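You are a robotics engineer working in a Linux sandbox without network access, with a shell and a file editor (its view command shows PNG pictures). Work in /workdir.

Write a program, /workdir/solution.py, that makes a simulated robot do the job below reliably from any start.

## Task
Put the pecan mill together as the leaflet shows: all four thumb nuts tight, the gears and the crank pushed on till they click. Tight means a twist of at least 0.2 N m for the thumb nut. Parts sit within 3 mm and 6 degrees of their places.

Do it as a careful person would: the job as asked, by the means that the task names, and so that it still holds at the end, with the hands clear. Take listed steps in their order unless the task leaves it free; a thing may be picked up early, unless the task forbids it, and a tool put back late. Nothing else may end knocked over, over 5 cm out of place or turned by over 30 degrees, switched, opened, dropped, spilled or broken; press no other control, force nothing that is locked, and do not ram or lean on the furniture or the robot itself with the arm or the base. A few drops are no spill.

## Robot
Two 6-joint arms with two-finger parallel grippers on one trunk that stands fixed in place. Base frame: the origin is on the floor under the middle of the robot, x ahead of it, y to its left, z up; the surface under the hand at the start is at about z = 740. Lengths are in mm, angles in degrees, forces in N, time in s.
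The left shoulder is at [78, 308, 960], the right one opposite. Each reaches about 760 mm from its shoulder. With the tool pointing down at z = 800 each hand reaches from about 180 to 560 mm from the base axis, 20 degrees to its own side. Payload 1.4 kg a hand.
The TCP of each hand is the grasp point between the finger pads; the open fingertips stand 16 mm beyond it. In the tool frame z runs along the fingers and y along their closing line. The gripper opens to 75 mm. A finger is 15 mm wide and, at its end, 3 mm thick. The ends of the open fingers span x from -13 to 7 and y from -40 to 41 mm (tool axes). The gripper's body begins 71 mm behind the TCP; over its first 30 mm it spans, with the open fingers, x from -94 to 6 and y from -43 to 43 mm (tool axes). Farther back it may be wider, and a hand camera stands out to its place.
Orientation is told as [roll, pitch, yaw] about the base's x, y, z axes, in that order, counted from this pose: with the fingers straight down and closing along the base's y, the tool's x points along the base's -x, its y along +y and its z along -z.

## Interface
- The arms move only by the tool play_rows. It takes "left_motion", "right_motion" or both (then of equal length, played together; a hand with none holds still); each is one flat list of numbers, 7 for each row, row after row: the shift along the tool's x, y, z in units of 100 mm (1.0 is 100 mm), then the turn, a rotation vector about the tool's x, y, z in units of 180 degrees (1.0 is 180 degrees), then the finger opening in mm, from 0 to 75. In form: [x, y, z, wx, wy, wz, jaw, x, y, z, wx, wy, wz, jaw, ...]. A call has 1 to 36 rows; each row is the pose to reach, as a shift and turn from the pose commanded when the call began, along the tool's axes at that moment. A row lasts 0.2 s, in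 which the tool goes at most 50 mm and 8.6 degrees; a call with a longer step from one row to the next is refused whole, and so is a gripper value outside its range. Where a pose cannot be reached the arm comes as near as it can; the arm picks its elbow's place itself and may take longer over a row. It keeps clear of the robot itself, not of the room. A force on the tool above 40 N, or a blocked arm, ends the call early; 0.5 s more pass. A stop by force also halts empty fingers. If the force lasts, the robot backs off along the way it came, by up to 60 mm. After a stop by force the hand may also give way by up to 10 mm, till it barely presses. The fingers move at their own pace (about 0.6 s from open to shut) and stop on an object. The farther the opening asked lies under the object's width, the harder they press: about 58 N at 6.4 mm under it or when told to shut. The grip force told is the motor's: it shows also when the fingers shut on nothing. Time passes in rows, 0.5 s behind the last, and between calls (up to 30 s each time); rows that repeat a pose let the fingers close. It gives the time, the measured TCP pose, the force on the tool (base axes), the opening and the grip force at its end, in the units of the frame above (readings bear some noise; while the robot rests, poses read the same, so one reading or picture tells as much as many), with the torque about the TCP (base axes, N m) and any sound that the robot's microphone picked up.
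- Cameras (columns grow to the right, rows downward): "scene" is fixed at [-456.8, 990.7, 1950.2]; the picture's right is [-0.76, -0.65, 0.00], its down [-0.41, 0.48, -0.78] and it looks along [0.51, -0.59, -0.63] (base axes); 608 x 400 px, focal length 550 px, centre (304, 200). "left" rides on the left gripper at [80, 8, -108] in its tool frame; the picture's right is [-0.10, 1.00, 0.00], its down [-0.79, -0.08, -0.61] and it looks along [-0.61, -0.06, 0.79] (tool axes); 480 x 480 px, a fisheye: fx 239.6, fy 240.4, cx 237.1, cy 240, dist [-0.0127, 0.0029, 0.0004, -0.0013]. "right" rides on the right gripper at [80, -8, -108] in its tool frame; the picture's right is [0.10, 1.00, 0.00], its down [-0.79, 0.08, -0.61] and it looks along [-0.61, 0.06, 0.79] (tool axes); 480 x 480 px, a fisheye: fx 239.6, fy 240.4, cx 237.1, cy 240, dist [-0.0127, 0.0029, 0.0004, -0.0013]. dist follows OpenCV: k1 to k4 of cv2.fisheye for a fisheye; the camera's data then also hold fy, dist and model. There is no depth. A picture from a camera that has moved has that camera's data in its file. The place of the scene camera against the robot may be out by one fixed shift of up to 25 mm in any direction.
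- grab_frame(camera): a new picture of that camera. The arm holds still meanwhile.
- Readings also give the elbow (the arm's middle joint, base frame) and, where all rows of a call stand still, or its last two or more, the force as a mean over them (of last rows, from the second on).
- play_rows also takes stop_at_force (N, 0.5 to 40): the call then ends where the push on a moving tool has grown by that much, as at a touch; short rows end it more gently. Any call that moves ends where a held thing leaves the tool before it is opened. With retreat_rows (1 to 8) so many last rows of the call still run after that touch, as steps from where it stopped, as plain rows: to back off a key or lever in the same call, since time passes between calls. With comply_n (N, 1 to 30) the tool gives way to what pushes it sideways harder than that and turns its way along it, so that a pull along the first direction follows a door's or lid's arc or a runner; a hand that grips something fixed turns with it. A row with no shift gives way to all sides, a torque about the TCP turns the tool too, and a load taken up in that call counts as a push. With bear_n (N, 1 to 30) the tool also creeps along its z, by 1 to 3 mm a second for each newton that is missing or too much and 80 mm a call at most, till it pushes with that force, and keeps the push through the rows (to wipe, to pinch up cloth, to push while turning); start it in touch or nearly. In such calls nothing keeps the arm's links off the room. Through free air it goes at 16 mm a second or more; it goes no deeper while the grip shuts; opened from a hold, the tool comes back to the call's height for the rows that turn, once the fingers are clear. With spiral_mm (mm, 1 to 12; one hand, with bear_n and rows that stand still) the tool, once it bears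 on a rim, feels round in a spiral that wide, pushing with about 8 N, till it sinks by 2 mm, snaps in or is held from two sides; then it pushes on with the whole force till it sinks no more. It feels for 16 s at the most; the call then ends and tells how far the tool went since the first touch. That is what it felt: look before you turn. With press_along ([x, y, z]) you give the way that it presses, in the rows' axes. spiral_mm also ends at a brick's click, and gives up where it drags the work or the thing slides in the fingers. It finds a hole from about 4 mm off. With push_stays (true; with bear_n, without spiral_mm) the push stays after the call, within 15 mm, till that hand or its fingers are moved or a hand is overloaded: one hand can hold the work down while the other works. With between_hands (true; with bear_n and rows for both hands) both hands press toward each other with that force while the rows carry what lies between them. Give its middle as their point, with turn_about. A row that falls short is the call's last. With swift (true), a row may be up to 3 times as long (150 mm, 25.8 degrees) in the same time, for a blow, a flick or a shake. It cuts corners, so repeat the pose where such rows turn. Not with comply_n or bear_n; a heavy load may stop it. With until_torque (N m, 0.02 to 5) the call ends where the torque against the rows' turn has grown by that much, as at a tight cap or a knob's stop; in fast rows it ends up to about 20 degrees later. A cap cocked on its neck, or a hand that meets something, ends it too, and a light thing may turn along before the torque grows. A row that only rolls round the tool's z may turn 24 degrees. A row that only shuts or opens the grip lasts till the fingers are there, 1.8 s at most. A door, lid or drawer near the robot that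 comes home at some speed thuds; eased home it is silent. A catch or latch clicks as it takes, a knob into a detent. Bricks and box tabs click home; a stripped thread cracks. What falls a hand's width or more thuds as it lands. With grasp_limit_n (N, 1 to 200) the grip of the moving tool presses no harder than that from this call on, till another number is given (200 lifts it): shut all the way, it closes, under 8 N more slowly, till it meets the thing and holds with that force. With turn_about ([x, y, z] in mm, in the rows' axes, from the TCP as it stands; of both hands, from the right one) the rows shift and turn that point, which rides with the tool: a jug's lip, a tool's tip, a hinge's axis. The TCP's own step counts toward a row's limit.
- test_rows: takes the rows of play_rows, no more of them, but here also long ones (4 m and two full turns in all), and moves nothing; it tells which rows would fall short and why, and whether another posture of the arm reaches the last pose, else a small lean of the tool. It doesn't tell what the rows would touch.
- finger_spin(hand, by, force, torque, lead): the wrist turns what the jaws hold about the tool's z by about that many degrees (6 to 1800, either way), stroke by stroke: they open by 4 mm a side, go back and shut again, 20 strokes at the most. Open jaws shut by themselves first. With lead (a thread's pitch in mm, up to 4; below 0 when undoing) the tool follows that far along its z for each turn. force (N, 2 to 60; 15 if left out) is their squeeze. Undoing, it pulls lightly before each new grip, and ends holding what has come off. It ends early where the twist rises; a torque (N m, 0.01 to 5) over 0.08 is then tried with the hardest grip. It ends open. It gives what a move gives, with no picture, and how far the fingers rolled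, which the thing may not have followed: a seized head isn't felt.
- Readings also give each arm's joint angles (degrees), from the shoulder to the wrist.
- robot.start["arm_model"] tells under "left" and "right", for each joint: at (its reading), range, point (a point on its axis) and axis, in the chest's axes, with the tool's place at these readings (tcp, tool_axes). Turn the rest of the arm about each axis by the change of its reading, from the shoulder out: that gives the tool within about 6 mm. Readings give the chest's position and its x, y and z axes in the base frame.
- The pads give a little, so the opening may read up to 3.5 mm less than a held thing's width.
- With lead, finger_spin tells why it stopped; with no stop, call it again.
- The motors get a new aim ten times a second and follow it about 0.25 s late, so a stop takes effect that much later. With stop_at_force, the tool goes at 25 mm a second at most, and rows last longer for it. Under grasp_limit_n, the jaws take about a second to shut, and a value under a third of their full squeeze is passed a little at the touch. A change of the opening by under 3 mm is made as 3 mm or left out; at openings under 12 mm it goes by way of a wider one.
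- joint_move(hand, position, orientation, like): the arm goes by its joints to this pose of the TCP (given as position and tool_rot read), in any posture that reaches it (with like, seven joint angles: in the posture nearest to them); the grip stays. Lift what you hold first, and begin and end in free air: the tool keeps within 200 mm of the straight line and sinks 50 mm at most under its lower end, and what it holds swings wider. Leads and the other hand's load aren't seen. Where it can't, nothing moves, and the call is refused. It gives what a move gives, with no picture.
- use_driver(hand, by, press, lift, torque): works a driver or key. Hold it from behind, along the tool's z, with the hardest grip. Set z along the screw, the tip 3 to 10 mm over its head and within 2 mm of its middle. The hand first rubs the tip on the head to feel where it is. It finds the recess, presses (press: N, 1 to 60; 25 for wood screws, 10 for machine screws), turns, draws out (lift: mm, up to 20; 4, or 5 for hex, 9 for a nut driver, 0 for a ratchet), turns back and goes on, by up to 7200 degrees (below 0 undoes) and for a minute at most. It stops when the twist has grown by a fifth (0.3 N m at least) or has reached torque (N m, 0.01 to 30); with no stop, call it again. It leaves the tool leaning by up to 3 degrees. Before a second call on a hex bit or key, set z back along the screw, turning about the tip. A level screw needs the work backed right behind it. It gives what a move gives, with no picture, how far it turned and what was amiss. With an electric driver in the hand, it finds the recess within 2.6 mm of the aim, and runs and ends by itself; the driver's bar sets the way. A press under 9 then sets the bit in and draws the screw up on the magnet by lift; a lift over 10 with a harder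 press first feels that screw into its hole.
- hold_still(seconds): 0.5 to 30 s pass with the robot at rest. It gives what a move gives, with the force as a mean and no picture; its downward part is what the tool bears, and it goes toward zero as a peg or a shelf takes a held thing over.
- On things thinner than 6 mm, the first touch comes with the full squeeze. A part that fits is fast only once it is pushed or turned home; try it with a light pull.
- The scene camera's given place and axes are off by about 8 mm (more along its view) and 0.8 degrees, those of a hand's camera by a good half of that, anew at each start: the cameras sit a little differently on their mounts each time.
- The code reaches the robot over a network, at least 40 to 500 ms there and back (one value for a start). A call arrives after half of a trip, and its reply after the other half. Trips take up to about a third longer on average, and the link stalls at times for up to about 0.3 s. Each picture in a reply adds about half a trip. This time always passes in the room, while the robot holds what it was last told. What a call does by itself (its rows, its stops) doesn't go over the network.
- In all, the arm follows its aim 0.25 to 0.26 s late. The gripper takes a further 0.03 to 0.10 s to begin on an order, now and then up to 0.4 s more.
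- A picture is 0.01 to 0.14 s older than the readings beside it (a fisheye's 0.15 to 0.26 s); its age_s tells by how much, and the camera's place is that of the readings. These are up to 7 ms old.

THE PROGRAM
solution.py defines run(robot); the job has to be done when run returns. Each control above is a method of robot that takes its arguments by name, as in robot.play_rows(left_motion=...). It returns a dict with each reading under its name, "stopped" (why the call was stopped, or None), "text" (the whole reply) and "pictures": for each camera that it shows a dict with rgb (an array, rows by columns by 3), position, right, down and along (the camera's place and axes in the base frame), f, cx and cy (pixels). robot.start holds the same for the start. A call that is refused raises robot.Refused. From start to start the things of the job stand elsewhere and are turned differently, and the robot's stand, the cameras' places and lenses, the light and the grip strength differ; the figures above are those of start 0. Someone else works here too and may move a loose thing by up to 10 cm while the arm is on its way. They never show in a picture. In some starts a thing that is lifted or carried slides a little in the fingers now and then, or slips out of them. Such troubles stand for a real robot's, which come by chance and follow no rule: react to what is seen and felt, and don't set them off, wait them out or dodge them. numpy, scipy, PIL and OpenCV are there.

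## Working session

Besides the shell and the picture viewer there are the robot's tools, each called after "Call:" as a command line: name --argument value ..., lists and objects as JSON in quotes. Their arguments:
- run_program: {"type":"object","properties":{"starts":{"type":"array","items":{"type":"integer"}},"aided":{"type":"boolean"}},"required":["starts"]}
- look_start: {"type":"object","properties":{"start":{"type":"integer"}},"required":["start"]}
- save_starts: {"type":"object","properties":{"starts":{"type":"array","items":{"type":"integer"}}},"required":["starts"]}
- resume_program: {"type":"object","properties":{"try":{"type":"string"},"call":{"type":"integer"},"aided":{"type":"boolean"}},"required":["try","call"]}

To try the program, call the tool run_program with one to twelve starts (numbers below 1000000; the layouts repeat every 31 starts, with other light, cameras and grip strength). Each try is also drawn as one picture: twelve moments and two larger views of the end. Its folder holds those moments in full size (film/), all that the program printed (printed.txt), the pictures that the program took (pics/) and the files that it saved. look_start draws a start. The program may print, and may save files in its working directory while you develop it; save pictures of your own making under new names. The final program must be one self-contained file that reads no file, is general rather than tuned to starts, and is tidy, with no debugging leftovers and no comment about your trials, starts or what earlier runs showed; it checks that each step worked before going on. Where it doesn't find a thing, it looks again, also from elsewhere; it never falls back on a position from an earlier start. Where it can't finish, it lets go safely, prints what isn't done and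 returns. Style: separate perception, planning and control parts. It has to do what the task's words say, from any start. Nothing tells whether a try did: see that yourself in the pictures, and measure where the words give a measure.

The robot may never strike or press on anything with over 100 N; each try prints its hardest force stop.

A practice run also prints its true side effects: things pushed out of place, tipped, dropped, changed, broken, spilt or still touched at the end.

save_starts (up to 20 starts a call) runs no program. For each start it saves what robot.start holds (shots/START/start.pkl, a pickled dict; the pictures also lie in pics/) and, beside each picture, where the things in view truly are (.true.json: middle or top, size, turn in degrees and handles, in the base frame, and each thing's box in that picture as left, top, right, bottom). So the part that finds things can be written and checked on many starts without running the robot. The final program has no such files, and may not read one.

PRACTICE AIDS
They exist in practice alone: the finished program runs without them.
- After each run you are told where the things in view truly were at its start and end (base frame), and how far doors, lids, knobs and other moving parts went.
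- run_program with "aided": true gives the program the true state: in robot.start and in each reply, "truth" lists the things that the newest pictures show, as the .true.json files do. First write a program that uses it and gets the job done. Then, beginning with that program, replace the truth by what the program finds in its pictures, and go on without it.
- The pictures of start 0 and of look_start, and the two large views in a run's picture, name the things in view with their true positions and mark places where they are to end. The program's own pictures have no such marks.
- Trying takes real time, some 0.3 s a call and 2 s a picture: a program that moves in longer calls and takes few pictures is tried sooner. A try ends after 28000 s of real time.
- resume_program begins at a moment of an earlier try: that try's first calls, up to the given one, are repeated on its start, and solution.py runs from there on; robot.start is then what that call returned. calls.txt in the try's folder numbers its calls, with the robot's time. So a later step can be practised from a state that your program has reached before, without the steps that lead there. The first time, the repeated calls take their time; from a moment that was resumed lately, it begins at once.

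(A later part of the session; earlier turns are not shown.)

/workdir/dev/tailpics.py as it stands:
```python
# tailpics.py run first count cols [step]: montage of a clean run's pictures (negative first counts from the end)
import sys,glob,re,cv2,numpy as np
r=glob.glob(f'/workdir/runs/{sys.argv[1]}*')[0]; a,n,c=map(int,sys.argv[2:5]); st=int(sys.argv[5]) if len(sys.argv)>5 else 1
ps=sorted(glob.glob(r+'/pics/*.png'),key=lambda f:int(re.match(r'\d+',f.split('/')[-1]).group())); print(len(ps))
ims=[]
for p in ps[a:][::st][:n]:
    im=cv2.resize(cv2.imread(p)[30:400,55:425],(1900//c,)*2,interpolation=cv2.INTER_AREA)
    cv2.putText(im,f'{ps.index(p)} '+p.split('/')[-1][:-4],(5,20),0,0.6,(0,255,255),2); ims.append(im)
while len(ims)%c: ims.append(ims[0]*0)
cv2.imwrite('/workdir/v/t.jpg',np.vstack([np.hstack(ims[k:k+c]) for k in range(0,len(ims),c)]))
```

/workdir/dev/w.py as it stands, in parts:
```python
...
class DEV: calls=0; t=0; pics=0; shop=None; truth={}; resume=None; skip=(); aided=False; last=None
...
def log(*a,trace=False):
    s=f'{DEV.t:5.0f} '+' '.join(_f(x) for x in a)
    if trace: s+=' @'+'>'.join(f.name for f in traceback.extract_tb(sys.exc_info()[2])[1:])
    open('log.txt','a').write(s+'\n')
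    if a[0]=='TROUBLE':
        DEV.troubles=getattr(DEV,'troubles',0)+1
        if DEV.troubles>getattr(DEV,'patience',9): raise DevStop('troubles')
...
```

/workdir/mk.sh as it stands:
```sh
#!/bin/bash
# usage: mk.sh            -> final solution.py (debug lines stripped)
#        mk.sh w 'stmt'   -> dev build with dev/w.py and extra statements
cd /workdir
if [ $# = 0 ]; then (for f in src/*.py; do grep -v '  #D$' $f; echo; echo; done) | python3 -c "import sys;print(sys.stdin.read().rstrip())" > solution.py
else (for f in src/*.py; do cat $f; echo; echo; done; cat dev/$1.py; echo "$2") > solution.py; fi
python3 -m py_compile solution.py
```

```bash
cd /workdir; ./mk.sh; cp -r src src_050; cp solution.py dev/solution_050.py; grep -c "#D\|DEV\|log(" solution.py; awk 'length>146' solution.py | wc -l; wc -l solution.py
```

```text
2
0
3450 solution.py
```

Call:
run_program --starts '[222,223,224,226,227,229,231,232,234,235,250,264]'

```text
start 222: the program ran to its end; ended at 2854 s after 1104 calls; force stops 0; side effects: none; picture: runs/052_start222/film.png
truly, at the start (base frame, mm): mill frame middle [513.0, 154.0, 824.0], turned 161.0 degrees; catch box middle [298.0, 259.0, 762.0], turned 23.0 degrees; white bearing middle [280.0, 415.0, 758.0], turned -90.0 degrees; blue bearing middle [328.0, 517.0, 757.0], turned -94.0 degrees; white bearing middle [680.0, 389.0, 752.0], turned 103.0 degrees; blue bearing middle [380.0, 542.0, 757.0], turned 87.0 degrees; black roller middle [521.0, 365.0, 769.0], turned -90.0 degrees; silver roller middle [513.0, 297.0, 769.0], turned -90.0 degrees; hopper middle [522.0, -98.0, 770.0], turned -104.0 degrees; finger guard middle [269.0, -357.0, 762.0], turned -84.0 degrees; hopper lid middle [546.0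, -326.0, 758.0], turned -32.0 degrees; black gear middle [259.0, -31.0, 750.0], turned 105.0 degrees; brass gear middle [330.0, -37.0, 750.0], turned -146.0 degrees; crank middle [349.0, -166.0, 751.0], turned 12.0 degrees; thumb nut middle [348.0, -251.0, 748.0], turned 115.0 degrees; thumb nut middle [356.0, -391.0, 748.0], turned -65.0 degrees
truly, at the end (base frame, mm): mill frame middle [430.0, -152.0, 824.0], turned 168.0 degrees; catch box middle [433.0, -134.0, 770.0], turned 168.0 degrees; blue bearing middle [420.0, -200.0, 872.0], turned 168.0 degrees; white bearing middle [420.0, -200.0, 842.0], turned 168.0 degrees; blue bearing middle [438.0, -113.0, 872.0], turned -12.0 degrees; black roller middle [450.0, -154.0, 854.0], turned -12.0 degrees; silver roller middle [413.0, -137.0, 854.0], turned -11.0 degrees; hopper middle [428.0, -156.0, 920.0], turned 168.0 degrees; hopper lid middle [428.0, -157.0, 961.0], turned -12.0 degrees; black gear middle [462.0, -98.0, 854.0], turned -12.0 degrees; brass gear middle [422.0, -89.0, 854.0], turned -11.0 degrees; crank middle [429.0, -56.0, 826.0], turned 169.0 degrees; thumb nut middle [510.0, -129.0, 903.0], turned 1.0 degrees; thumb nut middle [347.0, -184.0, 903.0], turned -166.0 degrees; thumb nut middle [492.0, -215.0, 903.0], turned -180.0 degrees; thumb nut middle [365.0, -98.0, 903.0], turned -16.0 degrees
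Trying again: the brass gear is not where it was.
Trying again: the left arm stopped: stopped in row 12 (left hand): the held thing left the tool; the commanded pose is now the measured one.
The mill is put together.

start 223: the program ran to its end; ended at 4405 s after 1738 calls; force stops 0; side effects: none; picture: runs/052_start223/film.png
truly, at the start (base frame, mm): mill frame middle [667.0, 28.0, 824.0], turned 178.0 degrees; catch box middle [517.0, 179.0, 762.0], turned -118.0 degrees; white bearing middle [720.0, 346.0, 752.0], turned -11.0 degrees; blue bearing middle [489.0, 260.0, 757.0], turned 178.0 degrees; white bearing middle [405.0, 72.0, 752.0], turned -52.0 degrees; blue bearing middle [539.0, 435.0, 757.0], turned 144.0 degrees; black roller middle [746.0, 253.0, 769.0], turned -82.0 degrees; silver roller middle [746.0, 184.0, 769.0], turned -82.0 degrees; hopper middle [673.0, -228.0, 770.0], turned -79.0 degrees; finger guard middle [532.0, -464.0, 762.0], turned 73.0 degrees; hopper lid middle [634.0, -415.0, 758.0], turned 157.0 degrees; black gear middle [432.0, -89.0, 750.0], turned -88.0 degrees; brass gear middle [519.0, -135.0, 750.0], turned -169.0 degrees; crank middle [424.0, -226.0, 751.0], turned -53.0 degrees; thumb nut middle [563.0, -205.0, 748.0], turned 87.0 degrees; thumb nut middle [492.0, -330.0, 748.0], turned -113.0 degrees
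truly, at the end (base frame, mm): mill frame middle [498.0, -72.0, 824.0], turned -106.0 degrees; catch box middle [481.0, -66.0, 770.0], turned -106.0 degrees; white bearing middle [461.0, -61.0, 842.0], turned 75.0 degrees; blue bearing middle [461.0, -61.0, 872.0], turned 75.0 degrees; black roller middle [501.0, -51.0, 854.0], turned 74.0 degrees; hopper middle [502.0, -74.0, 920.0], turned -105.0 degrees; finger guard middle [503.0, -74.0, 917.0], turned 74.0 degrees; hopper lid middle [503.0, -73.0, 961.0], turned 165.0 degrees; black gear middle [447.0, -35.0, 854.0], turned -96.0 degrees; brass gear middle [436.0, -74.0, 854.0], turned 74.0 degrees; crank middle [403.0, -64.0, 826.0], turned -106.0 degrees; thumb nut middle [441.0, -133.0, 903.0], turned -30.0 degrees; thumb nut middle [565.0, -14.0, 903.0], turned -81.0 degrees; thumb nut middle [481.0, 10.0, 903.0], turned 145.0 degrees; thumb nut middle [525.0, -156.0, 903.0], turned 111.0 degrees; end cap middle [460.0, 623.0, 757.0], turned -90.0 degrees
Trying again: the right arm stopped: stopped in row 5 (right hand): the held thing left the tool; the commanded pose is now the measured one.
Trying again: the silver roller is not where it was.
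Trying again: the blue bearing has slid in the fingers.
Trying again: the thumb nut lies a little elsewhere.
Trying again: the thumb nut is not where it was.
Trying again: the thumb nut is not where it was.
Trying again: the right arm stopped: stopped in row 17 (right hand): the held thing left the tool; the commanded pose is now the measured one.
Trying again: the brass gear is not where it was.
Trying again: the brass gear sits askew in the right hand.
The mill is put together.

start 224: the program ran to its end; ended at 3087 s after 1203 calls; force stops 0; side effects: none; picture: runs/052_start224/film.png
truly, at the start (base frame, mm): mill frame middle [440.0, 85.0, 824.0], turned -179.0 degrees; catch box middle [496.0, 269.0, 762.0], turned -96.0 degrees; white bearing middle [332.0, 424.0, 752.0], turned -93.0 degrees; blue bearing middle [412.0, 519.0, 757.0], turned 144.0 degrees; white bearing middle [310.0, 104.0, 752.0], turned 85.0 degrees; blue bearing middle [378.0, 246.0, 757.0], turned -26.0 degrees; black roller middle [714.0, 317.0, 769.0], turned -120.0 degrees; silver roller middle [672.0, 263.0, 769.0], turned -120.0 degrees; hopper middle [585.0, -86.0, 770.0], turned 163.0 degrees; finger guard middle [365.0, -312.0, 762.0], turned 53.0 degrees; hopper lid middle [526.0, -362.0, 758.0], turned -97.0 degrees; black gear middle [465.0, -219.0, 750.0], turned 65.0 degrees; brass gear middle [406.0, -108.0, 750.0], turned 50.0 degrees; crank middle [345.0, -211.0, 751.0], turned -2.0 degrees; thumb nut middle [661.0, 155.0, 748.0], turned -141.0 degrees; thumb nut middle [635.0, -339.0, 748.0], turned -139.0 degrees
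truly, at the end (base frame, mm): mill frame middle [429.0, -185.0, 824.0], turned -178.0 degrees; catch box middle [427.0, -167.0, 770.0], turned -178.0 degrees; white bearing middle [427.0, -146.0, 842.0], turned -178.0 degrees; blue bearing middle [427.0, -146.0, 872.0], turned -178.0 degrees; white bearing middle [431.0, -235.0, 842.0], turned 2.0 degrees; blue bearing middle [431.0, -235.0, 872.0], turned 2.0 degrees; black roller middle [449.0, -182.0, 854.0], turned 3.0 degrees; silver roller middle [409.0, -174.0, 854.0], turned 2.0 degrees; hopper middle [429.0, -189.0, 920.0], turned 2.0 degrees; hopper lid middle [428.0, -189.0, 961.0], turned -88.0 degrees; black gear middle [446.0, -125.0, 854.0], turned 3.0 degrees; brass gear middle [407.0, -126.0, 854.0], turned -178.0 degrees; crank middle [406.0, -92.0, 826.0], turned -178.0 degrees; thumb nut middle [354.0, -148.0, 903.0], turned 164.0 degrees; thumb nut middle [356.0, -236.0, 903.0], turned 102.0 degrees; thumb nut middle [501.0, -144.0, 903.0], turned -152.0 degrees
Trying again: the brass gear is not where it was.
Trying again: the silver roller is not where it was.
Trying again: the thumb nut sits askew in the left hand.
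The mill is put together.

start 226: the program ran to its end; ended at 3188 s after 1113 calls; force stops 0; side effects: none; picture: runs/052_start226/film.png
truly, at the start (base frame, mm): mill frame middle [534.0, 10.0, 824.0], turned -1.0 degrees; catch box middle [417.0, 168.0, 762.0], turned 94.0 degrees; white bearing middle [530.0, 144.0, 752.0], turned 87.0 degrees; blue bearing middle [551.0, 428.0, 757.0], turned -46.0 degrees; white bearing middle [394.0, 66.0, 752.0], turned -95.0 degrees; blue bearing middle [465.0, 453.0, 757.0], turned 28.0 degrees; black roller middle [684.0, 270.0, 769.0], turned -83.0 degrees; silver roller middle [684.0, 201.0, 769.0], turned -83.0 degrees; hopper middle [594.0, -173.0, 770.0], turned -90.0 degrees; finger guard middle [446.0, -385.0, 762.0], turned -40.0 degrees; hopper lid middle [447.0, -152.0, 758.0], turned -122.0 degrees; black gear middle [456.0, -270.0, 750.0], turned -40.0 degrees; brass gear middle [317.0, 17.0, 750.0], turned 171.0 degrees; crank middle [564.0, -458.0, 751.0], turned 25.0 degrees; thumb nut middle [686.0, 124.0, 748.0], turned -95.0 degrees; thumb nut middle [388.0, -31.0, 748.0], turned 143.0 degrees
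truly, at the end (base frame, mm): mill frame middle [431.0, 124.0, 824.0], turned -17.0 degrees; white bearing middle [446.0, 171.0, 842.0], turned 163.0 degrees; blue bearing middle [446.0, 170.0, 872.0], turned -17.0 degrees; silver roller middle [447.0, 105.0, 854.0], turned -17.0 degrees; hopper middle [432.0, 129.0, 920.0], turned -16.0 degrees; finger guard middle [446.0, -385.0, 762.0], turned -40.0 degrees; hopper lid middle [447.0, -152.0, 758.0], turned -122.0 degrees; black gear middle [456.0, -270.0, 750.0], turned -40.0 degrees; brass gear middle [317.0, 17.0, 750.0], turned 171.0 degrees; crank middle [564.0, -458.0, 751.0], turned 25.0 degrees; thumb nut middle [686.0, 119.0, 748.0], turned -92.0 degrees; thumb nut middle [375.0, 192.0, 903.0], turned 105.0 degrees; thumb nut middle [516.0, 149.0, 903.0], turned 114.0 degrees; thumb nut middle [349.0, 108.0, 903.0], turned -179.0 degrees; tasting dish middle [410.0, -635.0, 749.0], turned -90.0 degrees; bearing rack middle [455.0, 315.0, 747.0], turned -90.0 degrees
Trying again: there is no room for the thumb nut.
Trying again: there is no room for the thumb nut.
Trying again: there is no room for the thumb nut.
Trying again: the silver roller is not where it was.
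Trying again: the silver roller is not where it was.
Trying again: the silver roller has slid in the fingers.
Trying again: the thumb nut is not where it was.
Trying again: the thumb nut is not where it was.
Trying again: the thumb nut is not where it was.
Trying again: the thumb nut is not where it was.
Trying again: the mill keeps the hands from the thumb nut.
Trying again: there is no place for the mill within reach.
Trying again: the thumb nut is not where it was.
Trying again: the thumb nut is not where it was.
Trying again: the thumb nut is not where it was.
Trying again: the thumb nut is not where it was.
Trying again: the mill keeps the hands from the thumb nut.
Trying again: there is no place for the mill within reach.
Trying again: the thumb nut is not where it was.
Trying again: the thumb nut is not where it was.
Trying again: the thumb nut is not where it was.
Trying again: the thumb nut is not where it was.
Giving up: the thumb nut is not where it was. Not done: putting the thumb nut in; tightening the thumb nut; putting the black gear in; putting the brass gear in; putting the crank in; putting the finger guard in; putting the hopper lid in.

start 227: the program ran to its end; ended at 3092 s after 1143 calls; force stops 0; side effects: none; picture: runs/052_start227/film.png
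truly, at the start (base frame, mm): mill frame middle [515.0, 170.0, 824.0], turned 11.0 degrees; catch box middle [403.0, 360.0, 762.0], turned 80.0 degrees; white bearing middle [552.0, 438.0, 752.0], turned -6.0 degrees; blue bearing middle [335.0, 221.0, 757.0], turned 47.0 degrees; white bearing middle [275.0, 442.0, 752.0], turned -92.0 degrees; blue bearing middle [542.0, 584.0, 757.0], turned 95.0 degrees; black roller middle [677.0, 420.0, 769.0], turned -104.0 degrees; silver roller middle [652.0, 356.0, 769.0], turned -104.0 degrees; hopper middle [560.0, -74.0, 770.0], turned 98.0 degrees; finger guard middle [304.0, -325.0, 762.0], turned 62.0 degrees; hopper lid middle [529.0, -281.0, 758.0], turned -45.0 degrees; black gear middle [333.0, -87.0, 750.0], turned 30.0 degrees; brass gear middle [282.0, -158.0, 750.0], turned -146.0 degrees; crank middle [445.0, 13.0, 751.0], turned -174.0 degrees; thumb nut middle [354.0, 78.0, 748.0], turned 87.0 degrees; thumb nut middle [405.0, -169.0, 748.0], turned 164.0 degrees
truly, at the end (base frame, mm): mill frame middle [429.0, 205.0, 824.0], turned 28.0 degrees; blue bearing middle [406.0, 249.0, 872.0], turned -152.0 degrees; white bearing middle [406.0, 249.0, 842.0], turned -152.0 degrees; black roller middle [413.0, 193.0, 854.0], turned 28.0 degrees; silver roller middle [452.0, 205.0, 854.0], turned 28.0 degrees; hopper middle [426.0, 210.0, 920.0], turned -152.0 degrees; hopper lid middle [427.0, 209.0, 961.0], turned 28.0 degrees; black gear middle [439.0, 142.0, 854.0], turned -152.0 degrees; brass gear middle [475.0, 162.0, 854.0], turned 28.0 degrees; crank middle [490.0, 132.0, 826.0], turned 28.0 degrees; thumb nut middle [471.0, 283.0, 903.0], turned -64.0 degrees; thumb nut middle [512.0, 205.0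, 903.0], turned 143.0 degrees; thumb nut middle [340.0, 213.0, 903.0], turned 41.0 degrees; thumb nut middle [382.0, 136.0, 903.0], turned 28.0 degrees; tasting dish middle [360.0, -485.0, 749.0], turned -90.0 degrees; tasting dish middle [360.0, -580.0, 749.0], turned -90.0 degrees
Trying again: the blue bearing has slid in the fingers.
Trying again: the blue bearing lies a little elsewhere.
Trying again: the right arm stopped: stopped in row 6 (right hand): the held thing left the tool; the commanded pose is now the measured one.
Trying again: the left arm stopped: stopped in row 4 (left hand): the held thing left the tool; the commanded pose is now the measured one.
The mill is put together.

start 229: the program ran to its end; ended at 3397 s after 1111 calls; force stops 0; side effects: none; picture: runs/052_start229/film.png
truly, at the start (base frame, mm): mill frame middle [521.0, 164.0, 824.0], turned -162.0 degrees; catch box middle [399.0, 365.0, 762.0], turned -85.0 degrees; white bearing middle [416.0, 578.0, 752.0], turned -86.0 degrees; blue bearing middle [471.0, 286.0, 757.0], turned 1.0 degrees; white bearing middle [679.0, 502.0, 752.0], turned -26.0 degrees; blue bearing middle [295.0, 383.0, 757.0], turned -81.0 degrees; black roller middle [615.0, 394.0, 769.0], turned -65.0 degrees; silver roller middle [636.0, 329.0, 769.0], turned -65.0 degrees; hopper middle [515.0, -88.0, 770.0], turned -84.0 degrees; finger guard middle [528.0, -246.0, 762.0], turned 3.0 degrees; hopper lid middle [395.0, -303.0, 758.0], turned -137.0 degrees; black gear middle [349.0, 10.0, 750.0], turned -165.0 degrees; brass gear middle [293.0, 280.0, 750.0], turned -154.0 degrees; crank middle [328.0, -148.0, 763.0], turned -85.0 degrees; thumb nut middle [411.0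, -19.0, 748.0], turned 85.0 degrees; thumb nut middle [646.0, 18.0, 748.0], turned 30.0 degrees
truly, at the end (base frame, mm): mill frame middle [376.0, 162.0, 824.0], turned -178.0 degrees; catch box middle [374.0, 180.0, 770.0], turned -178.0 degrees; white bearing middle [377.0, 113.0, 842.0], turned -178.0 degrees; blue bearing middle [377.0, 113.0, 872.0], turned 2.0 degrees; white bearing middle [374.0, 201.0, 842.0], turned 2.0 degrees; blue bearing middle [374.0, 201.0, 872.0], turned -178.0 degrees; black roller middle [395.0, 166.0, 854.0], turned 3.0 degrees; silver roller middle [355.0, 173.0, 854.0], turned 2.0 degrees; hopper middle [377.0, 158.0, 920.0], turned 2.0 degrees; finger guard middle [377.0, 159.0, 917.0], turned 92.0 degrees; hopper lid middle [377.0, 159.0, 961.0], turned 3.0 degrees; black gear middle [392.0, 223.0, 854.0], turned -178.0 degrees; brass gear middle [353.0, 221.0, 854.0], turned -178.0 degrees; crank middle [354.0, 255.0, 826.0], turned -178.0 degrees; thumb nut middle [452.0, 116.0, 903.0], turned 89.0 degrees; thumb nut middle [301.0, 198.0, 903.0], turned 126.0 degrees
Trying again: the thumb nut lies a little elsewhere.
Trying again: the fingers have missed the thumb nut.
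Trying again: the finger guard is not where it was.
The mill is put together.

start 231: the program ran to its end; ended at 3150 s after 1087 calls; force stops 0; side effects: none; picture: runs/052_start231/film.png
truly, at the start (base frame, mm): mill frame middle [389.0, -102.0, 824.0], turned 0.0 degrees; catch box middle [314.0, 87.0, 762.0], turned 137.0 degrees; white bearing middle [275.0, 386.0, 752.0], turned 41.0 degrees; blue bearing middle [543.0, 309.0, 757.0], turned -108.0 degrees; white bearing middle [571.0, -7.0, 752.0], turned -96.0 degrees; blue bearing middle [450.0, 133.0, 757.0], turned -105.0 degrees; black roller middle [575.0, 202.0, 769.0], turned -85.0 degrees; silver roller middle [572.0, 134.0, 769.0], turned -85.0 degrees; hopper middle [523.0, -287.0, 770.0], turned -80.0 degrees; finger guard middle [395.0, -318.0, 762.0], turned 74.0 degrees; hopper lid middle [454.0, -546.0, 758.0], turned 24.0 degrees; black gear middle [251.0, -162.0, 750.0], turned 6.0 degrees; brass gear middle [261.0, -291.0, 750.0], turned 62.0 degrees; crank middle [386.0, -412.0, 751.0], turned -19.0 degrees; thumb nut middle [545.0, -101.0, 748.0], turned 103.0 degrees; thumb nut middle [331.0, -264.0, 748.0], turned -176.0 degrees
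truly, at the end (base frame, mm): mill frame middle [368.0, -98.0, 824.0], turned 133.0 degrees; catch box middle [381.0, -84.0, 770.0], turned 135.0 degrees; white bearing middle [332.0, -132.0, 842.0], turned -47.0 degrees; blue bearing middle [332.0, -132.0, 872.0], turned 133.0 degrees; black roller middle [384.0, -111.0, 854.0], turned -47.0 degrees; hopper middle [363.0, -101.0, 920.0], turned -47.0 degrees; hopper lid middle [364.0, -101.0, 961.0], turned 44.0 degrees; black gear middle [426.0, -72.0, 854.0], turned -47.0 degrees; brass gear middle [398.0, -42.0, 854.0], turned -47.0 degrees; crank middle [423.0, -20.0, 826.0], turned 133.0 degrees; thumb nut middle [346.0, -17.0, 903.0], turned -65.0 degrees; thumb nut middle [384.0, -185.0, 903.0], turned 132.0 degrees; thumb nut middle [282.0, -78.0, 903.0], turned -87.0 degrees; thumb nut middle [448.0, -125.0, 903.0], turned -110.0 degrees; end cap middle [310.0, 573.0, 757.0], turned -90.0 degrees; wing nut middle [310.0, 620.0, 758.0], turned 0.0 degrees
Trying again: the right arm stopped: stopped in row 6 (right hand): the arm was blocked; the commanded pose is now the measured one.
Trying again: the thumb nut is not where it was.
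The mill is put together.

start 232: the program ran to its end; ended at 3603 s after 1209 calls; force stops 0; side effects: none; picture: runs/052_start232/film.png
truly, at the start (base frame, mm): mill frame middle [571.0, 47.0, 824.0], turned -88.0 degrees; catch box middle [379.0, 138.0, 762.0], turned 150.0 degrees; white bearing middle [661.0, 400.0, 752.0], turned 119.0 degrees; blue bearing middle [349.0, 358.0, 757.0], turned -123.0 degrees; white bearing middle [422.0, 430.0, 752.0], turned 11.0 degrees; blue bearing middle [466.0, 170.0, 757.0], turned -88.0 degrees; black roller middle [639.0, 283.0, 769.0], turned -97.0 degrees; silver roller middle [622.0, 217.0, 769.0], turned -97.0 degrees; hopper middle [567.0, -250.0, 770.0], turned -100.0 degrees; finger guard middle [359.0, -3.0, 762.0], turned 53.0 degrees; hopper lid middle [535.0, -476.0, 758.0], turned 73.0 degrees; black gear middle [446.0, -46.0, 750.0], turned -42.0 degrees; brass gear middle [329.0, -111.0, 750.0], turned 28.0 degrees; crank middle [432.0, -310.0, 751.0], turned -97.0 degrees; thumb nut middle [684.0, 10.0, 748.0], turned 3.0 degrees; thumb nut middle [722.0, -41.0, 748.0], turned 72.0 degrees
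truly, at the end (base frame, mm): mill frame middle [438.0, 113.0, 824.0], turned -33.0 degrees; catch box middle [428.0, 98.0, 770.0], turned -33.0 degrees; hopper middle [440.0, 118.0, 920.0], turned -33.0 degrees; finger guard middle [439.0, 119.0, 917.0], turned -123.0 degrees; hopper lid middle [441.0, 118.0, 961.0], turned 147.0 degrees; black gear middle [389.0, 74.0, 854.0], turned 148.0 degrees; crank middle [403.0, 24.0, 826.0], turned -33.0 degrees; thumb nut middle [355.0, 122.0, 903.0], turned -37.0 degrees; thumb nut middle [478.0, 40.0, 903.0], turned -50.0 degrees; thumb nut middle [527.0, 114.0, 903.0], turned 29.0 degrees; thumb nut middle [403.0, 195.0, 903.0], turned -173.0 degrees; end cap middle [410.0, 623.0, 757.0], turned -90.0 degrees; tasting dish middle [410.0, -635.0, 749.0], turned -90.0 degrees; bearing rack middle [455.0, 315.0, 747.0], turned -90.0 degrees; tasting dish middle [410.0, -730.0, 749.0], turned -90.0 degrees; parts board middle [410.0, 725.0, 748.0], turned -90.0 degrees
Trying again: the fingers have missed the finger guard.
Trying again: the fingers have missed the finger guard.
The mill is put together.

start 234: the program ran to its end; ended at 2874 s after 1011 calls; force stops 0; side effects: none; picture: runs/052_start234/film.png
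truly, at the start (base frame, mm): mill frame middle [420.0, 161.0, 824.0], turned -93.0 degrees; catch box middle [612.0, 241.0, 762.0], turned 166.0 degrees; white bearing middle [459.0, 569.0, 752.0], turned -4.0 degrees; blue bearing middle [477.0, 291.0, 757.0], turned 3.0 degrees; white bearing middle [597.0, 484.0, 752.0], turned -172.0 degrees; blue bearing middle [273.0, 299.0, 757.0], turned 14.0 degrees; black roller middle [521.0, 415.0, 769.0], turned -90.0 degrees; silver roller middle [513.0, 347.0, 769.0], turned -90.0 degrees; hopper middle [509.0, -72.0, 770.0], turned -91.0 degrees; finger guard middle [326.0, -14.0, 762.0], turned -72.0 degrees; hopper lid middle [521.0, -356.0, 758.0], turned -61.0 degrees; black gear middle [246.0, 28.0, 750.0], turned 97.0 degrees; brass gear middle [252.0, 225.0, 750.0], turned 127.0 degrees; crank middle [246.0, -238.0, 751.0], turned -29.0 degrees; thumb nut middle [324.0, -177.0, 748.0], turned -180.0 degrees; thumb nut middle [314.0, -309.0, 748.0], turned -87.0 degrees
truly, at the end (base frame, mm): mill frame middle [373.0, 119.0, 824.0], turned 178.0 degrees; catch box middle [374.0, 137.0, 770.0], turned 178.0 degrees; blue bearing middle [375.0, 158.0, 872.0], turned -2.0 degrees; hopper middle [373.0, 115.0, 920.0], turned -2.0 degrees; hopper lid middle [374.0, 116.0, 961.0], turned -3.0 degrees; black gear middle [396.0, 178.0, 854.0], turned -2.0 degrees; brass gear middle [356.0, 180.0, 854.0], turned 0.0 degrees; crank middle [355.0, 214.0, 826.0], turned 178.0 degrees; thumb nut middle [445.0, 68.0, 903.0], turned -169.0 degrees; thumb nut middle [448.0, 156.0, 903.0], turned -109.0 degrees; thumb nut middle [297.0, 73.0, 903.0], turned -102.0 degrees; thumb nut middle [300.0, 161.0, 903.0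], turned -51.0 degrees; tasting dish middle [310.0, -485.0, 749.0], turned -90.0 degrees; tasting dish middle [310.0, -580.0, 749.0], turned -90.0 degrees; bearing rack middle [355.0, 465.0, 747.0], turned -90.0 degrees; tasting dish middle [410.0, -489.0, 749.0], turned -90.0 degrees
Trying again: the silver roller has slid in the fingers.
Trying again: the silver roller has slid in the fingers.
The mill is put together.

start 235: the program ran to its end; ended at 2832 s after 1039 calls; force stops 0; side effects: none; picture: runs/052_start235/film.png
truly, at the start (base frame, mm): mill frame middle [438.0, 116.0, 824.0], turned -88.0 degrees; catch box middle [331.0, 307.0, 762.0], turned -83.0 degrees; white bearing middle [226.0, 378.0, 752.0], turned 118.0 degrees; blue bearing middle [296.0, 177.0, 757.0], turned -135.0 degrees; white bearing middle [296.0, 530.0, 752.0], turned -22.0 degrees; blue bearing middle [632.0, 212.0, 757.0], turned -54.0 degrees; black roller middle [562.0, 398.0, 769.0], turned -100.0 degrees; silver roller middle [541.0, 332.0, 769.0], turned -100.0 degrees; hopper middle [534.0, -148.0, 770.0], turned -97.0 degrees; finger guard middle [352.0, -166.0, 762.0], turned 104.0 degrees; hopper lid middle [438.0, -335.0, 758.0], turned -3.0 degrees; black gear middle [377.0, -242.0, 750.0], turned -119.0 degrees; brass gear middle [415.0, -74.0, 750.0], turned 34.0 degrees; crank middle [305.0, -340.0, 751.0], turned -68.0 degrees; thumb nut middle [235.0, -9.0, 748.0], turned 24.0 degrees; thumb nut middle [310.0, 105.0, 748.0], turned -70.0 degrees
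truly, at the end (base frame, mm): mill frame middle [414.0, 113.0, 824.0], turned -30.0 degrees; catch box middle [407.0, 97.0, 770.0], turned -30.0 degrees; blue bearing middle [395.0, 79.0, 872.0], turned -30.0 degrees; hopper middle [418.0, 118.0, 920.0], turned -30.0 degrees; finger guard middle [418.0, 119.0, 917.0], turned 150.0 degrees; hopper lid middle [418.0, 118.0, 961.0], turned 58.0 degrees; black gear middle [368.0, 71.0, 854.0], turned -30.0 degrees; brass gear middle [403.0, 51.0, 854.0], turned 150.0 degrees; crank middle [386.0, 22.0, 826.0], turned -30.0 degrees; thumb nut middle [459.0, 43.0, 903.0], turned -58.0 degrees; thumb nut middle [375.0, 193.0, 903.0], turned 124.0 degrees; thumb nut middle [331.0, 116.0, 903.0], turned 11.0 degrees; thumb nut middle [503.0, 119.0, 903.0], turned 71.0 degrees; tasting dish middle [310.0, -535.0, 749.0], turned -90.0 degrees; bearing rack middle [355.0, 415.0, 747.0], turned -90.0 degrees; tasting dish middle [310.0, -630.0, 749.0], turned -90.0 degrees
Trying again: the thumb nut sits askew in the right hand.
The mill is put together.

start 250: the program ran to its end; ended at 3473 s after 1153 calls; force stops 0; side effects: none; picture: runs/052_start250/film.png
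truly, at the start (base frame, mm): mill frame middle [400.0, 46.0, 824.0], turned -29.0 degrees; catch box middle [327.0, 228.0, 762.0], turned -76.0 degrees; white bearing middle [173.0, 321.0, 752.0], turned -68.0 degrees; blue bearing middle [343.0, 502.0, 757.0], turned 9.0 degrees; white bearing middle [204.0, 468.0, 752.0], turned 25.0 degrees; blue bearing middle [545.0, 416.0, 757.0], turned -87.0 degrees; black roller middle [557.0, 313.0, 769.0], turned -120.0 degrees; silver roller middle [516.0, 258.0, 769.0], turned -120.0 degrees; hopper middle [335.0, -174.0, 770.0], turned -97.0 degrees; finger guard middle [307.0, -453.0, 762.0], turned 123.0 degrees; hopper lid middle [483.0, -433.0, 758.0], turned -41.0 degrees; black gear middle [242.0, -328.0, 750.0], turned -174.0 degrees; brass gear middle [342.0, -334.0, 750.0], turned -103.0 degrees; crank middle [190.0, 116.0, 751.0], turned 133.0 degrees; thumb nut middle [226.0, -171.0, 748.0], turned -165.0 degrees; thumb nut middle [243.0, -19.0, 748.0], turned -143.0 degrees
truly, at the end (base frame, mm): mill frame middle [373.0, 97.0, 824.0], turned 17.0 degrees; catch box middle [378.0, 80.0, 770.0], turned 17.0 degrees; white bearing middle [359.0, 144.0, 842.0], turned -163.0 degrees; blue bearing middle [359.0, 144.0, 872.0], turned -163.0 degrees; black roller middle [355.0, 89.0, 854.0], turned 17.0 degrees; silver roller middle [396.0, 92.0, 854.0], turned -163.0 degrees; hopper middle [372.0, 100.0, 920.0], turned -163.0 degrees; finger guard middle [307.0, -453.0, 762.0], turned 123.0 degrees; hopper lid middle [483.0, -433.0, 758.0], turned -41.0 degrees; crank middle [194.0, 126.0, 751.0], turned 149.0 degrees; thumb nut middle [313.0, 38.0, 903.0], turned 77.0 degrees; thumb nut middle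 [429.0, 165.0, 903.0], turned -73.0 degrees; thumb nut middle [455.0, 81.0, 903.0], turned 151.0 degrees; thumb nut middle [288.0, 122.0, 903.0], turned -67.0 degrees; tasting dish middle [260.0, -585.0, 749.0], turned -90.0 degrees; bearing rack middle [312.0, 368.0, 747.0], turned -89.0 degrees
Trying again: the fingers have missed the silver roller.
Trying again: the fingers have missed the silver roller.
Trying again: the blue bearing is not where it was.
Trying again: the left arm stopped: left hand out of reach, approached as far as the arm can: row 7 (row 7: the arm would meet the robot's body; short by 3.0 mm and 0.0 degrees).
Trying again: the thumb nut lies a little elsewhere.
Trying again: the thumb nut sits askew in the left hand.
Trying again: the crank is not where it was.
Trying again: the crank is not where it was.
Trying again: the crank is not where it was.
Trying again: the crank is not where it was.
Trying again: the mill keeps the hands from the crank.
Trying again: there is no place for the mill within reach.
Trying again: the crank is not where it was.
Trying again: the crank is not where it was.
Trying again: the crank is not where it was.
Trying again: the crank is not where it was.
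Trying again: the mill keeps the hands from the crank.
Trying again: there is no place for the mill within reach.
Trying again: the crank is not where it was.
Trying again: the crank is not where it was.
Trying again: the crank is not where it was.
Trying again: the crank is not where it was.
Giving up: the crank is not where it was. Not done: putting the crank in; putting the finger guard in; putting the hopper lid in.

start 264: the program ran to its end; ended at 3490 s after 1297 calls; force stops 0; side effects: none; picture: runs/052_start264/film.png
truly, at the start (base frame, mm): mill frame middle [526.0, 61.0, 824.0], turned 100.0 degrees; catch box middle [348.0, 85.0, 762.0], turned 144.0 degrees; white bearing middle [483.0, 258.0, 752.0], turned -107.0 degrees; blue bearing middle [586.0, 445.0, 757.0], turned -5.0 degrees; white bearing middle [377.0, 212.0, 752.0], turned -94.0 degrees; blue bearing middle [589.0, 412.0, 757.0], turned -176.0 degrees; black roller middle [675.0, 311.0, 769.0], turned -69.0 degrees; silver roller middle [691.0, 244.0, 769.0], turned -69.0 degrees; hopper middle [532.0, -191.0, 770.0], turned -100.0 degrees; finger guard middle [423.0, -349.0, 762.0], turned 125.0 degrees; hopper lid middle [544.0, -462.0, 758.0], turned 24.0 degrees; black gear middle [410.0, -117.0, 750.0], turned -175.0 degrees; brass gear middle [336.0, -58.0, 750.0], turned 95.0 degrees; crank middle [310.0, -176.0, 751.0], turned 29.0 degrees; thumb nut middle [406.0, -59.0, 748.0], turned 175.0 degrees; thumb nut middle [540.0, -363.0, 748.0], turned 104.0 degrees
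truly, at the end (base frame, mm): mill frame middle [423.0, -90.0, 824.0], turned 151.0 degrees; catch box middle [433.0, -75.0, 770.0], turned 151.0 degrees; white bearing middle [398.0, -133.0, 842.0], turned 151.0 degrees; blue bearing middle [442.0, -56.0, 872.0], turned -29.0 degrees; white bearing middle [442.0, -56.0, 842.0], turned 151.0 degrees; blue bearing middle [398.0, -133.0, 872.0], turned 151.0 degrees; black roller middle [442.0, -97.0, 854.0], turned -30.0 degrees; silver roller middle [411.0, -70.0, 854.0], turned -30.0 degrees; hopper middle [420.0, -93.0, 920.0], turned -29.0 degrees; hopper lid middle [421.0, -93.0, 961.0], turned 61.0 degrees; black gear middle [471.0, -48.0, 854.0], turned 150.0 degrees; brass gear middle [435.0, -28.0, 854.0], turned 150.0 degrees; crank middle [453.0, 1.0, 826.0], turned 150.0 degrees; thumb nut middle [507.0, -92.0, 903.0], turned -122.0 degrees; thumb nut middle [378.0, -20.0, 903.0], turned -70.0 degrees; thumb nut middle [464.0, -169.0, 903.0], turned -11.0 degrees
Trying again: the blue bearing is not where it was.
Trying again: the thumb nut lies a little elsewhere.
The mill is put together.
```

```bash
cd /workdir; python3 dev/tailpics.py 052_start226 -48 48 8; cp v/t.jpg v/t1.jpg; python3 dev/tailpics.py 052_start250 -48 48 8; cp v/t.jpg v/t2.jpg
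```

```text
256
239
```

View /workdir/v/t1.jpg

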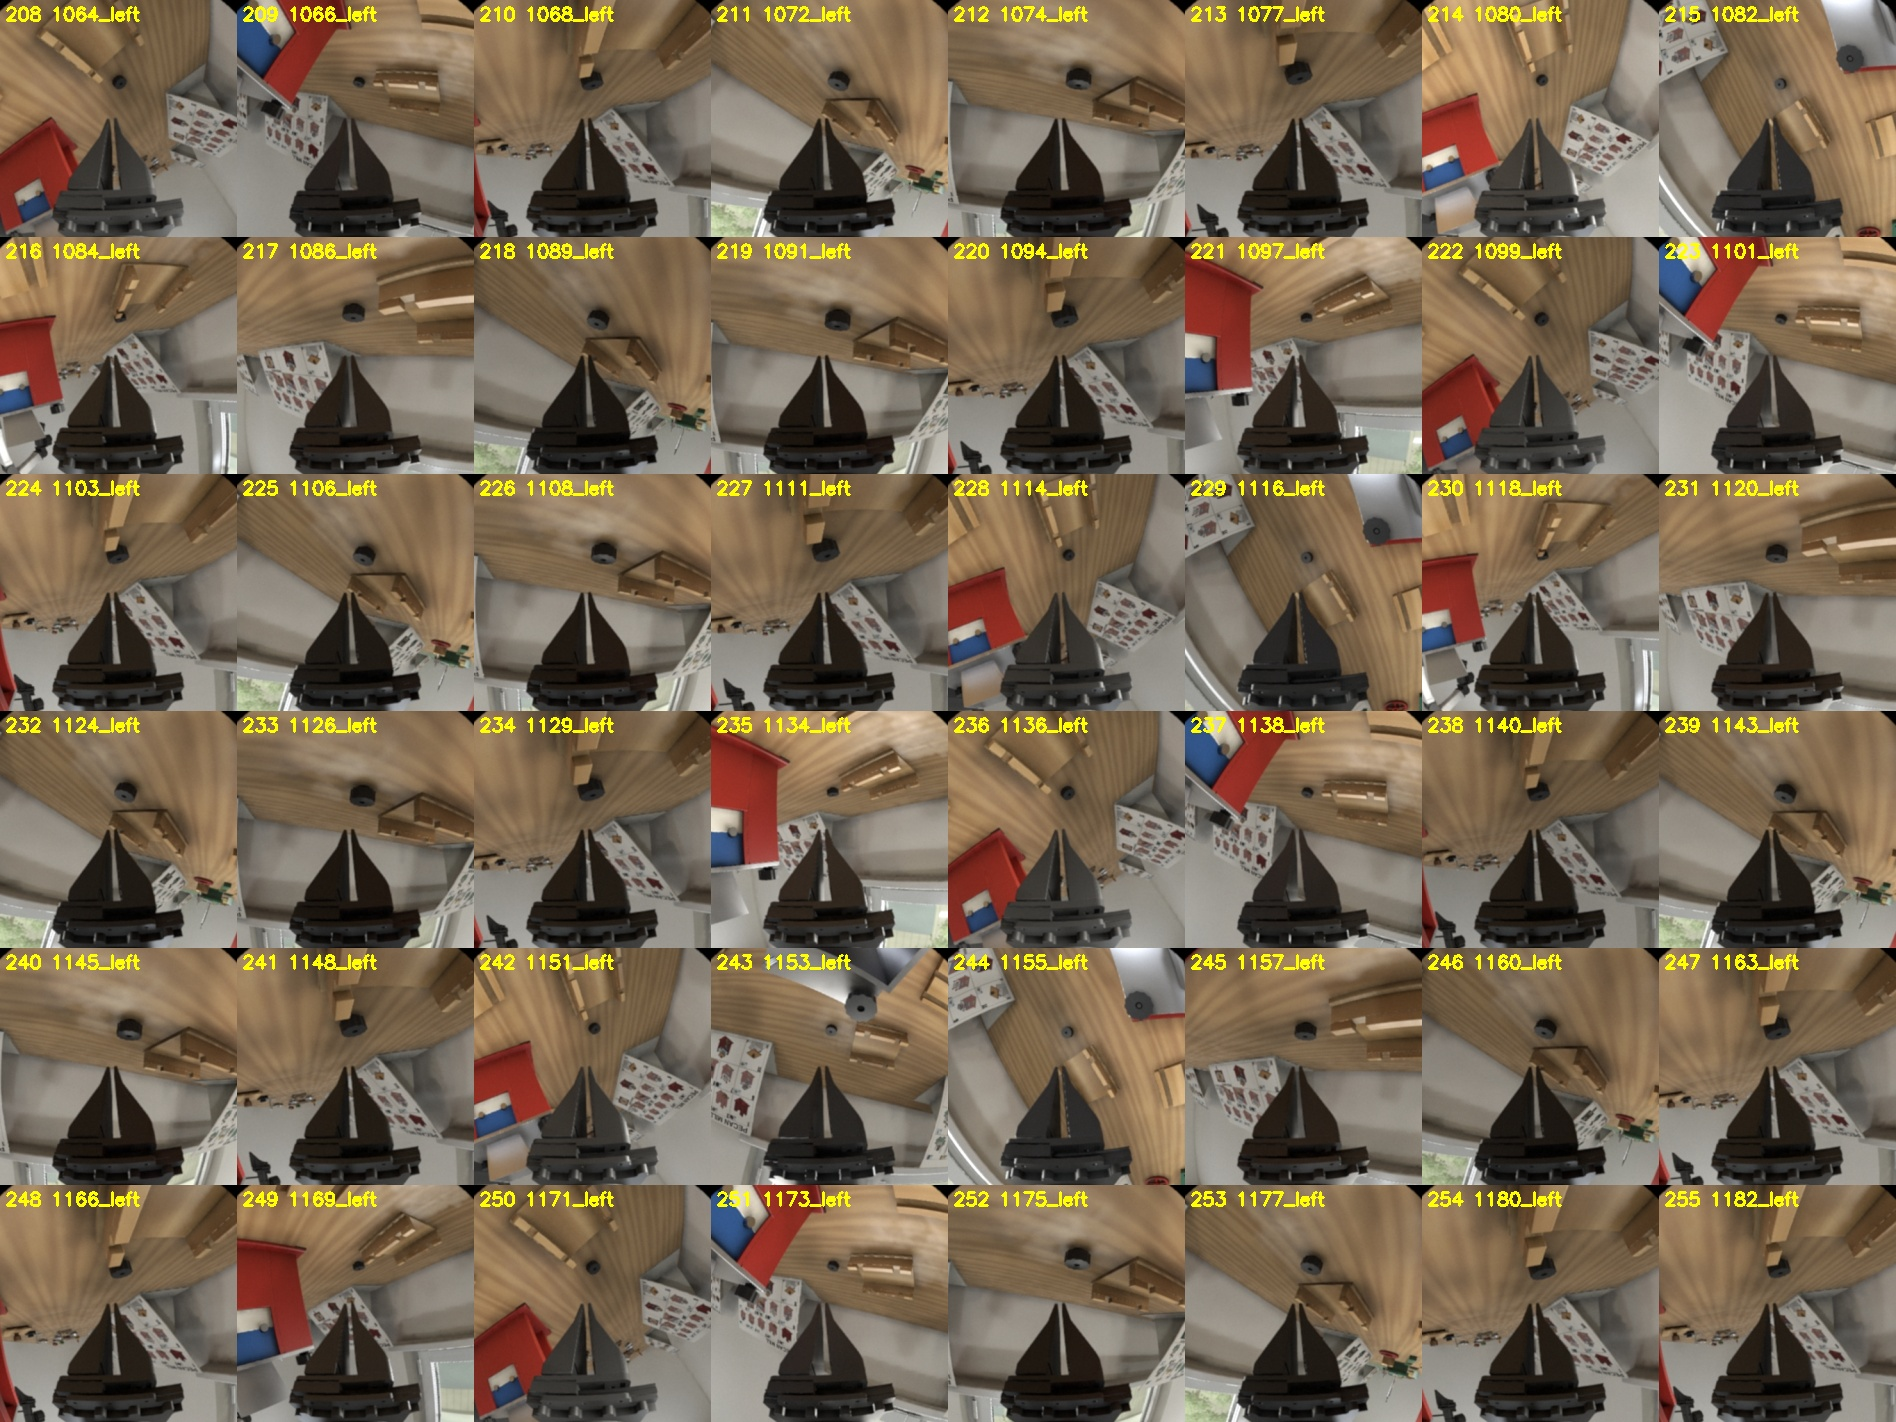

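View /workdir/v/t2.jpg

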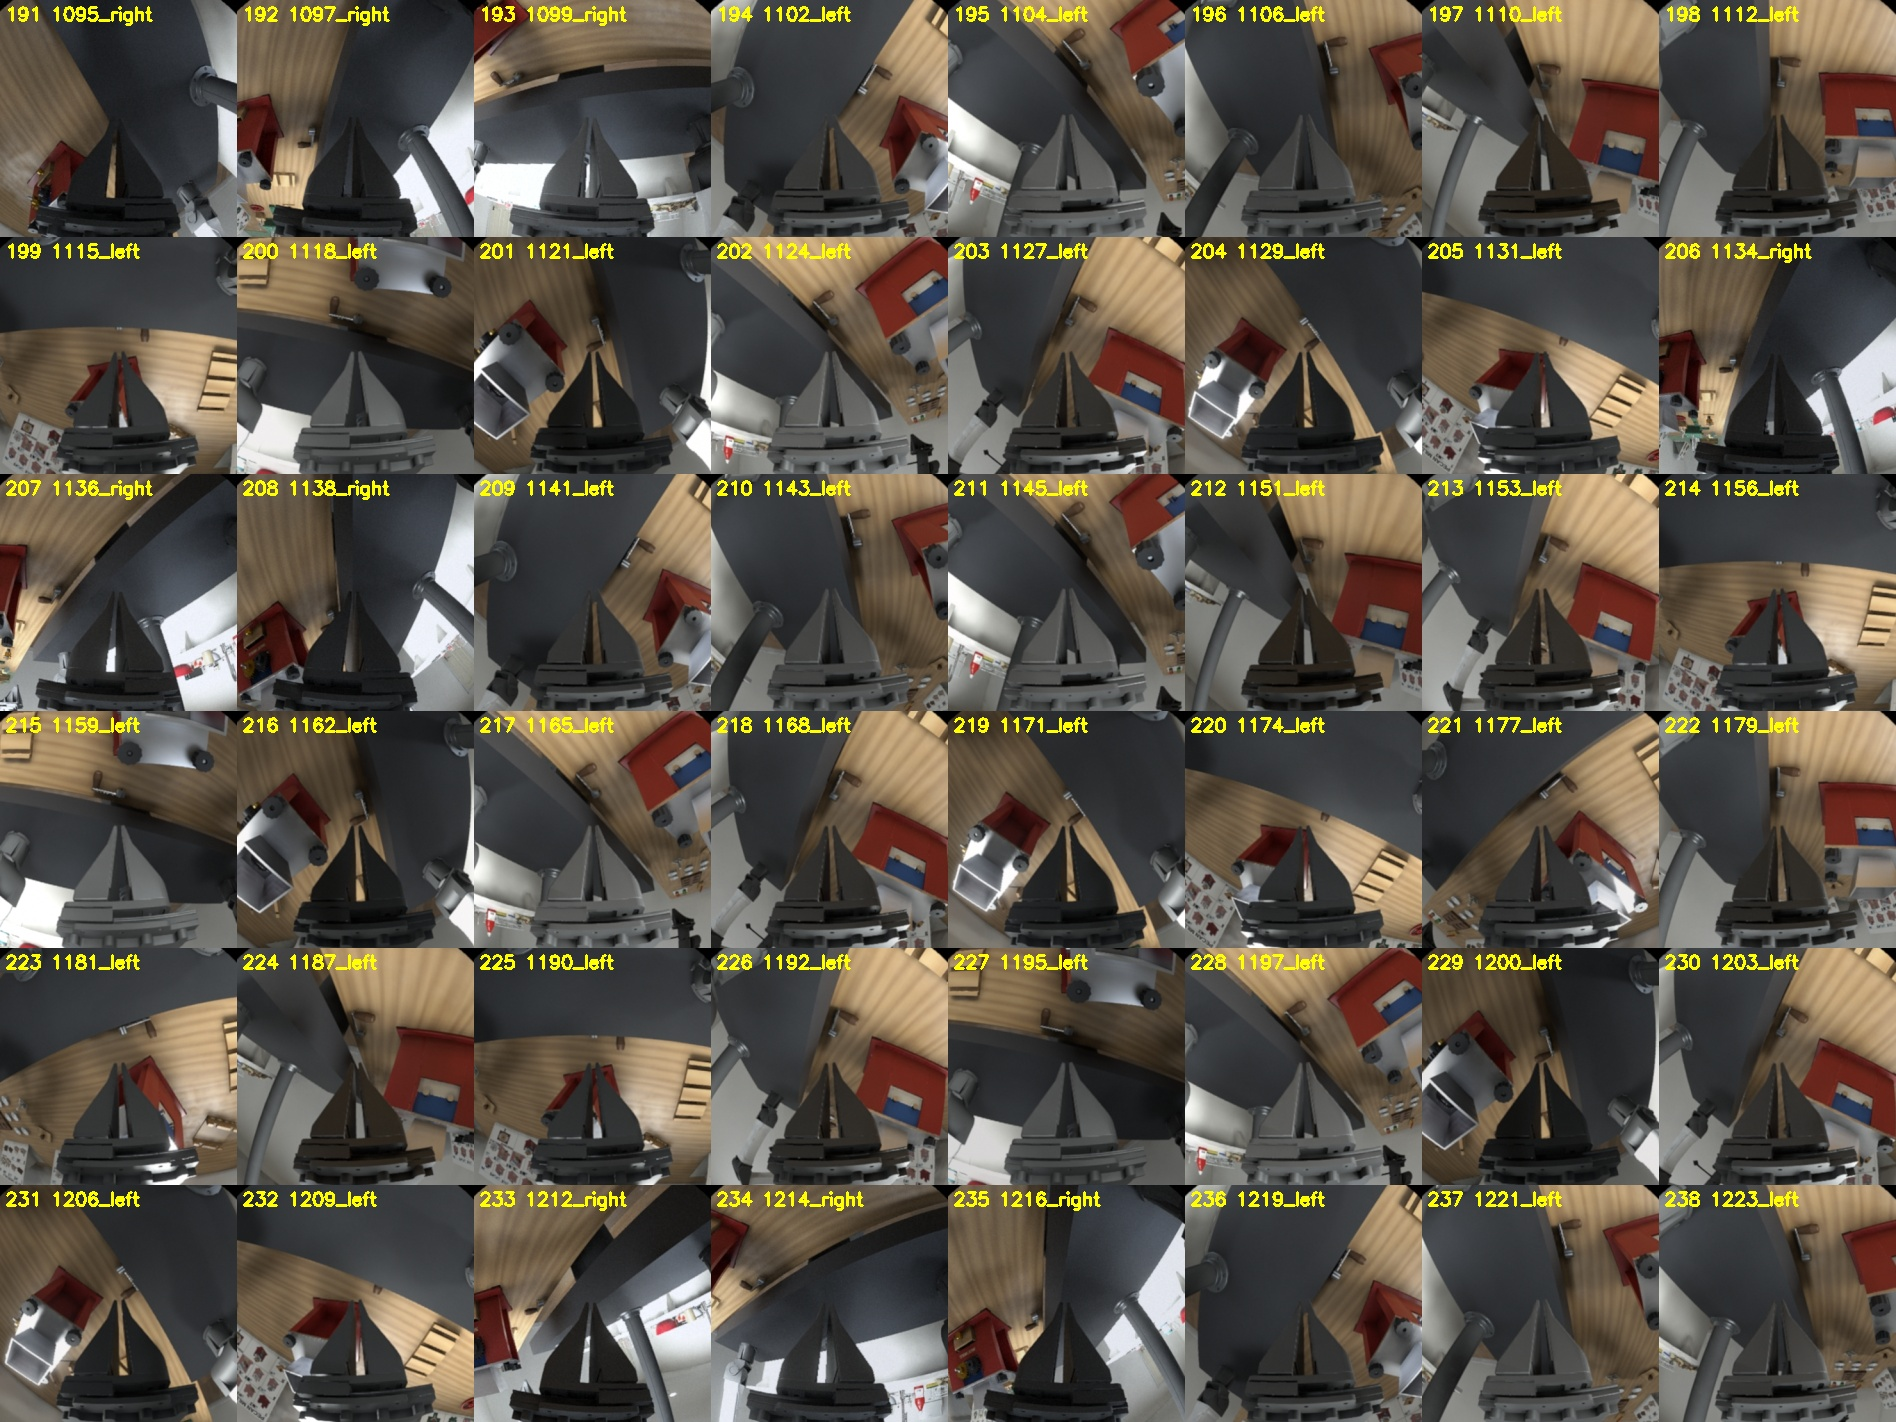

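Call:
save_starts --starts '[226,250,223]'

```text
shots/226: start.pkl, pics/000_scene.true.json, pics/000_right.true.json, pics/000_left.true.json
shots/250: start.pkl, pics/000_scene.true.json, pics/000_right.true.json, pics/000_left.true.json
shots/223: start.pkl, pics/000_scene.true.json, pics/000_right.true.json, pics/000_left.true.json
```

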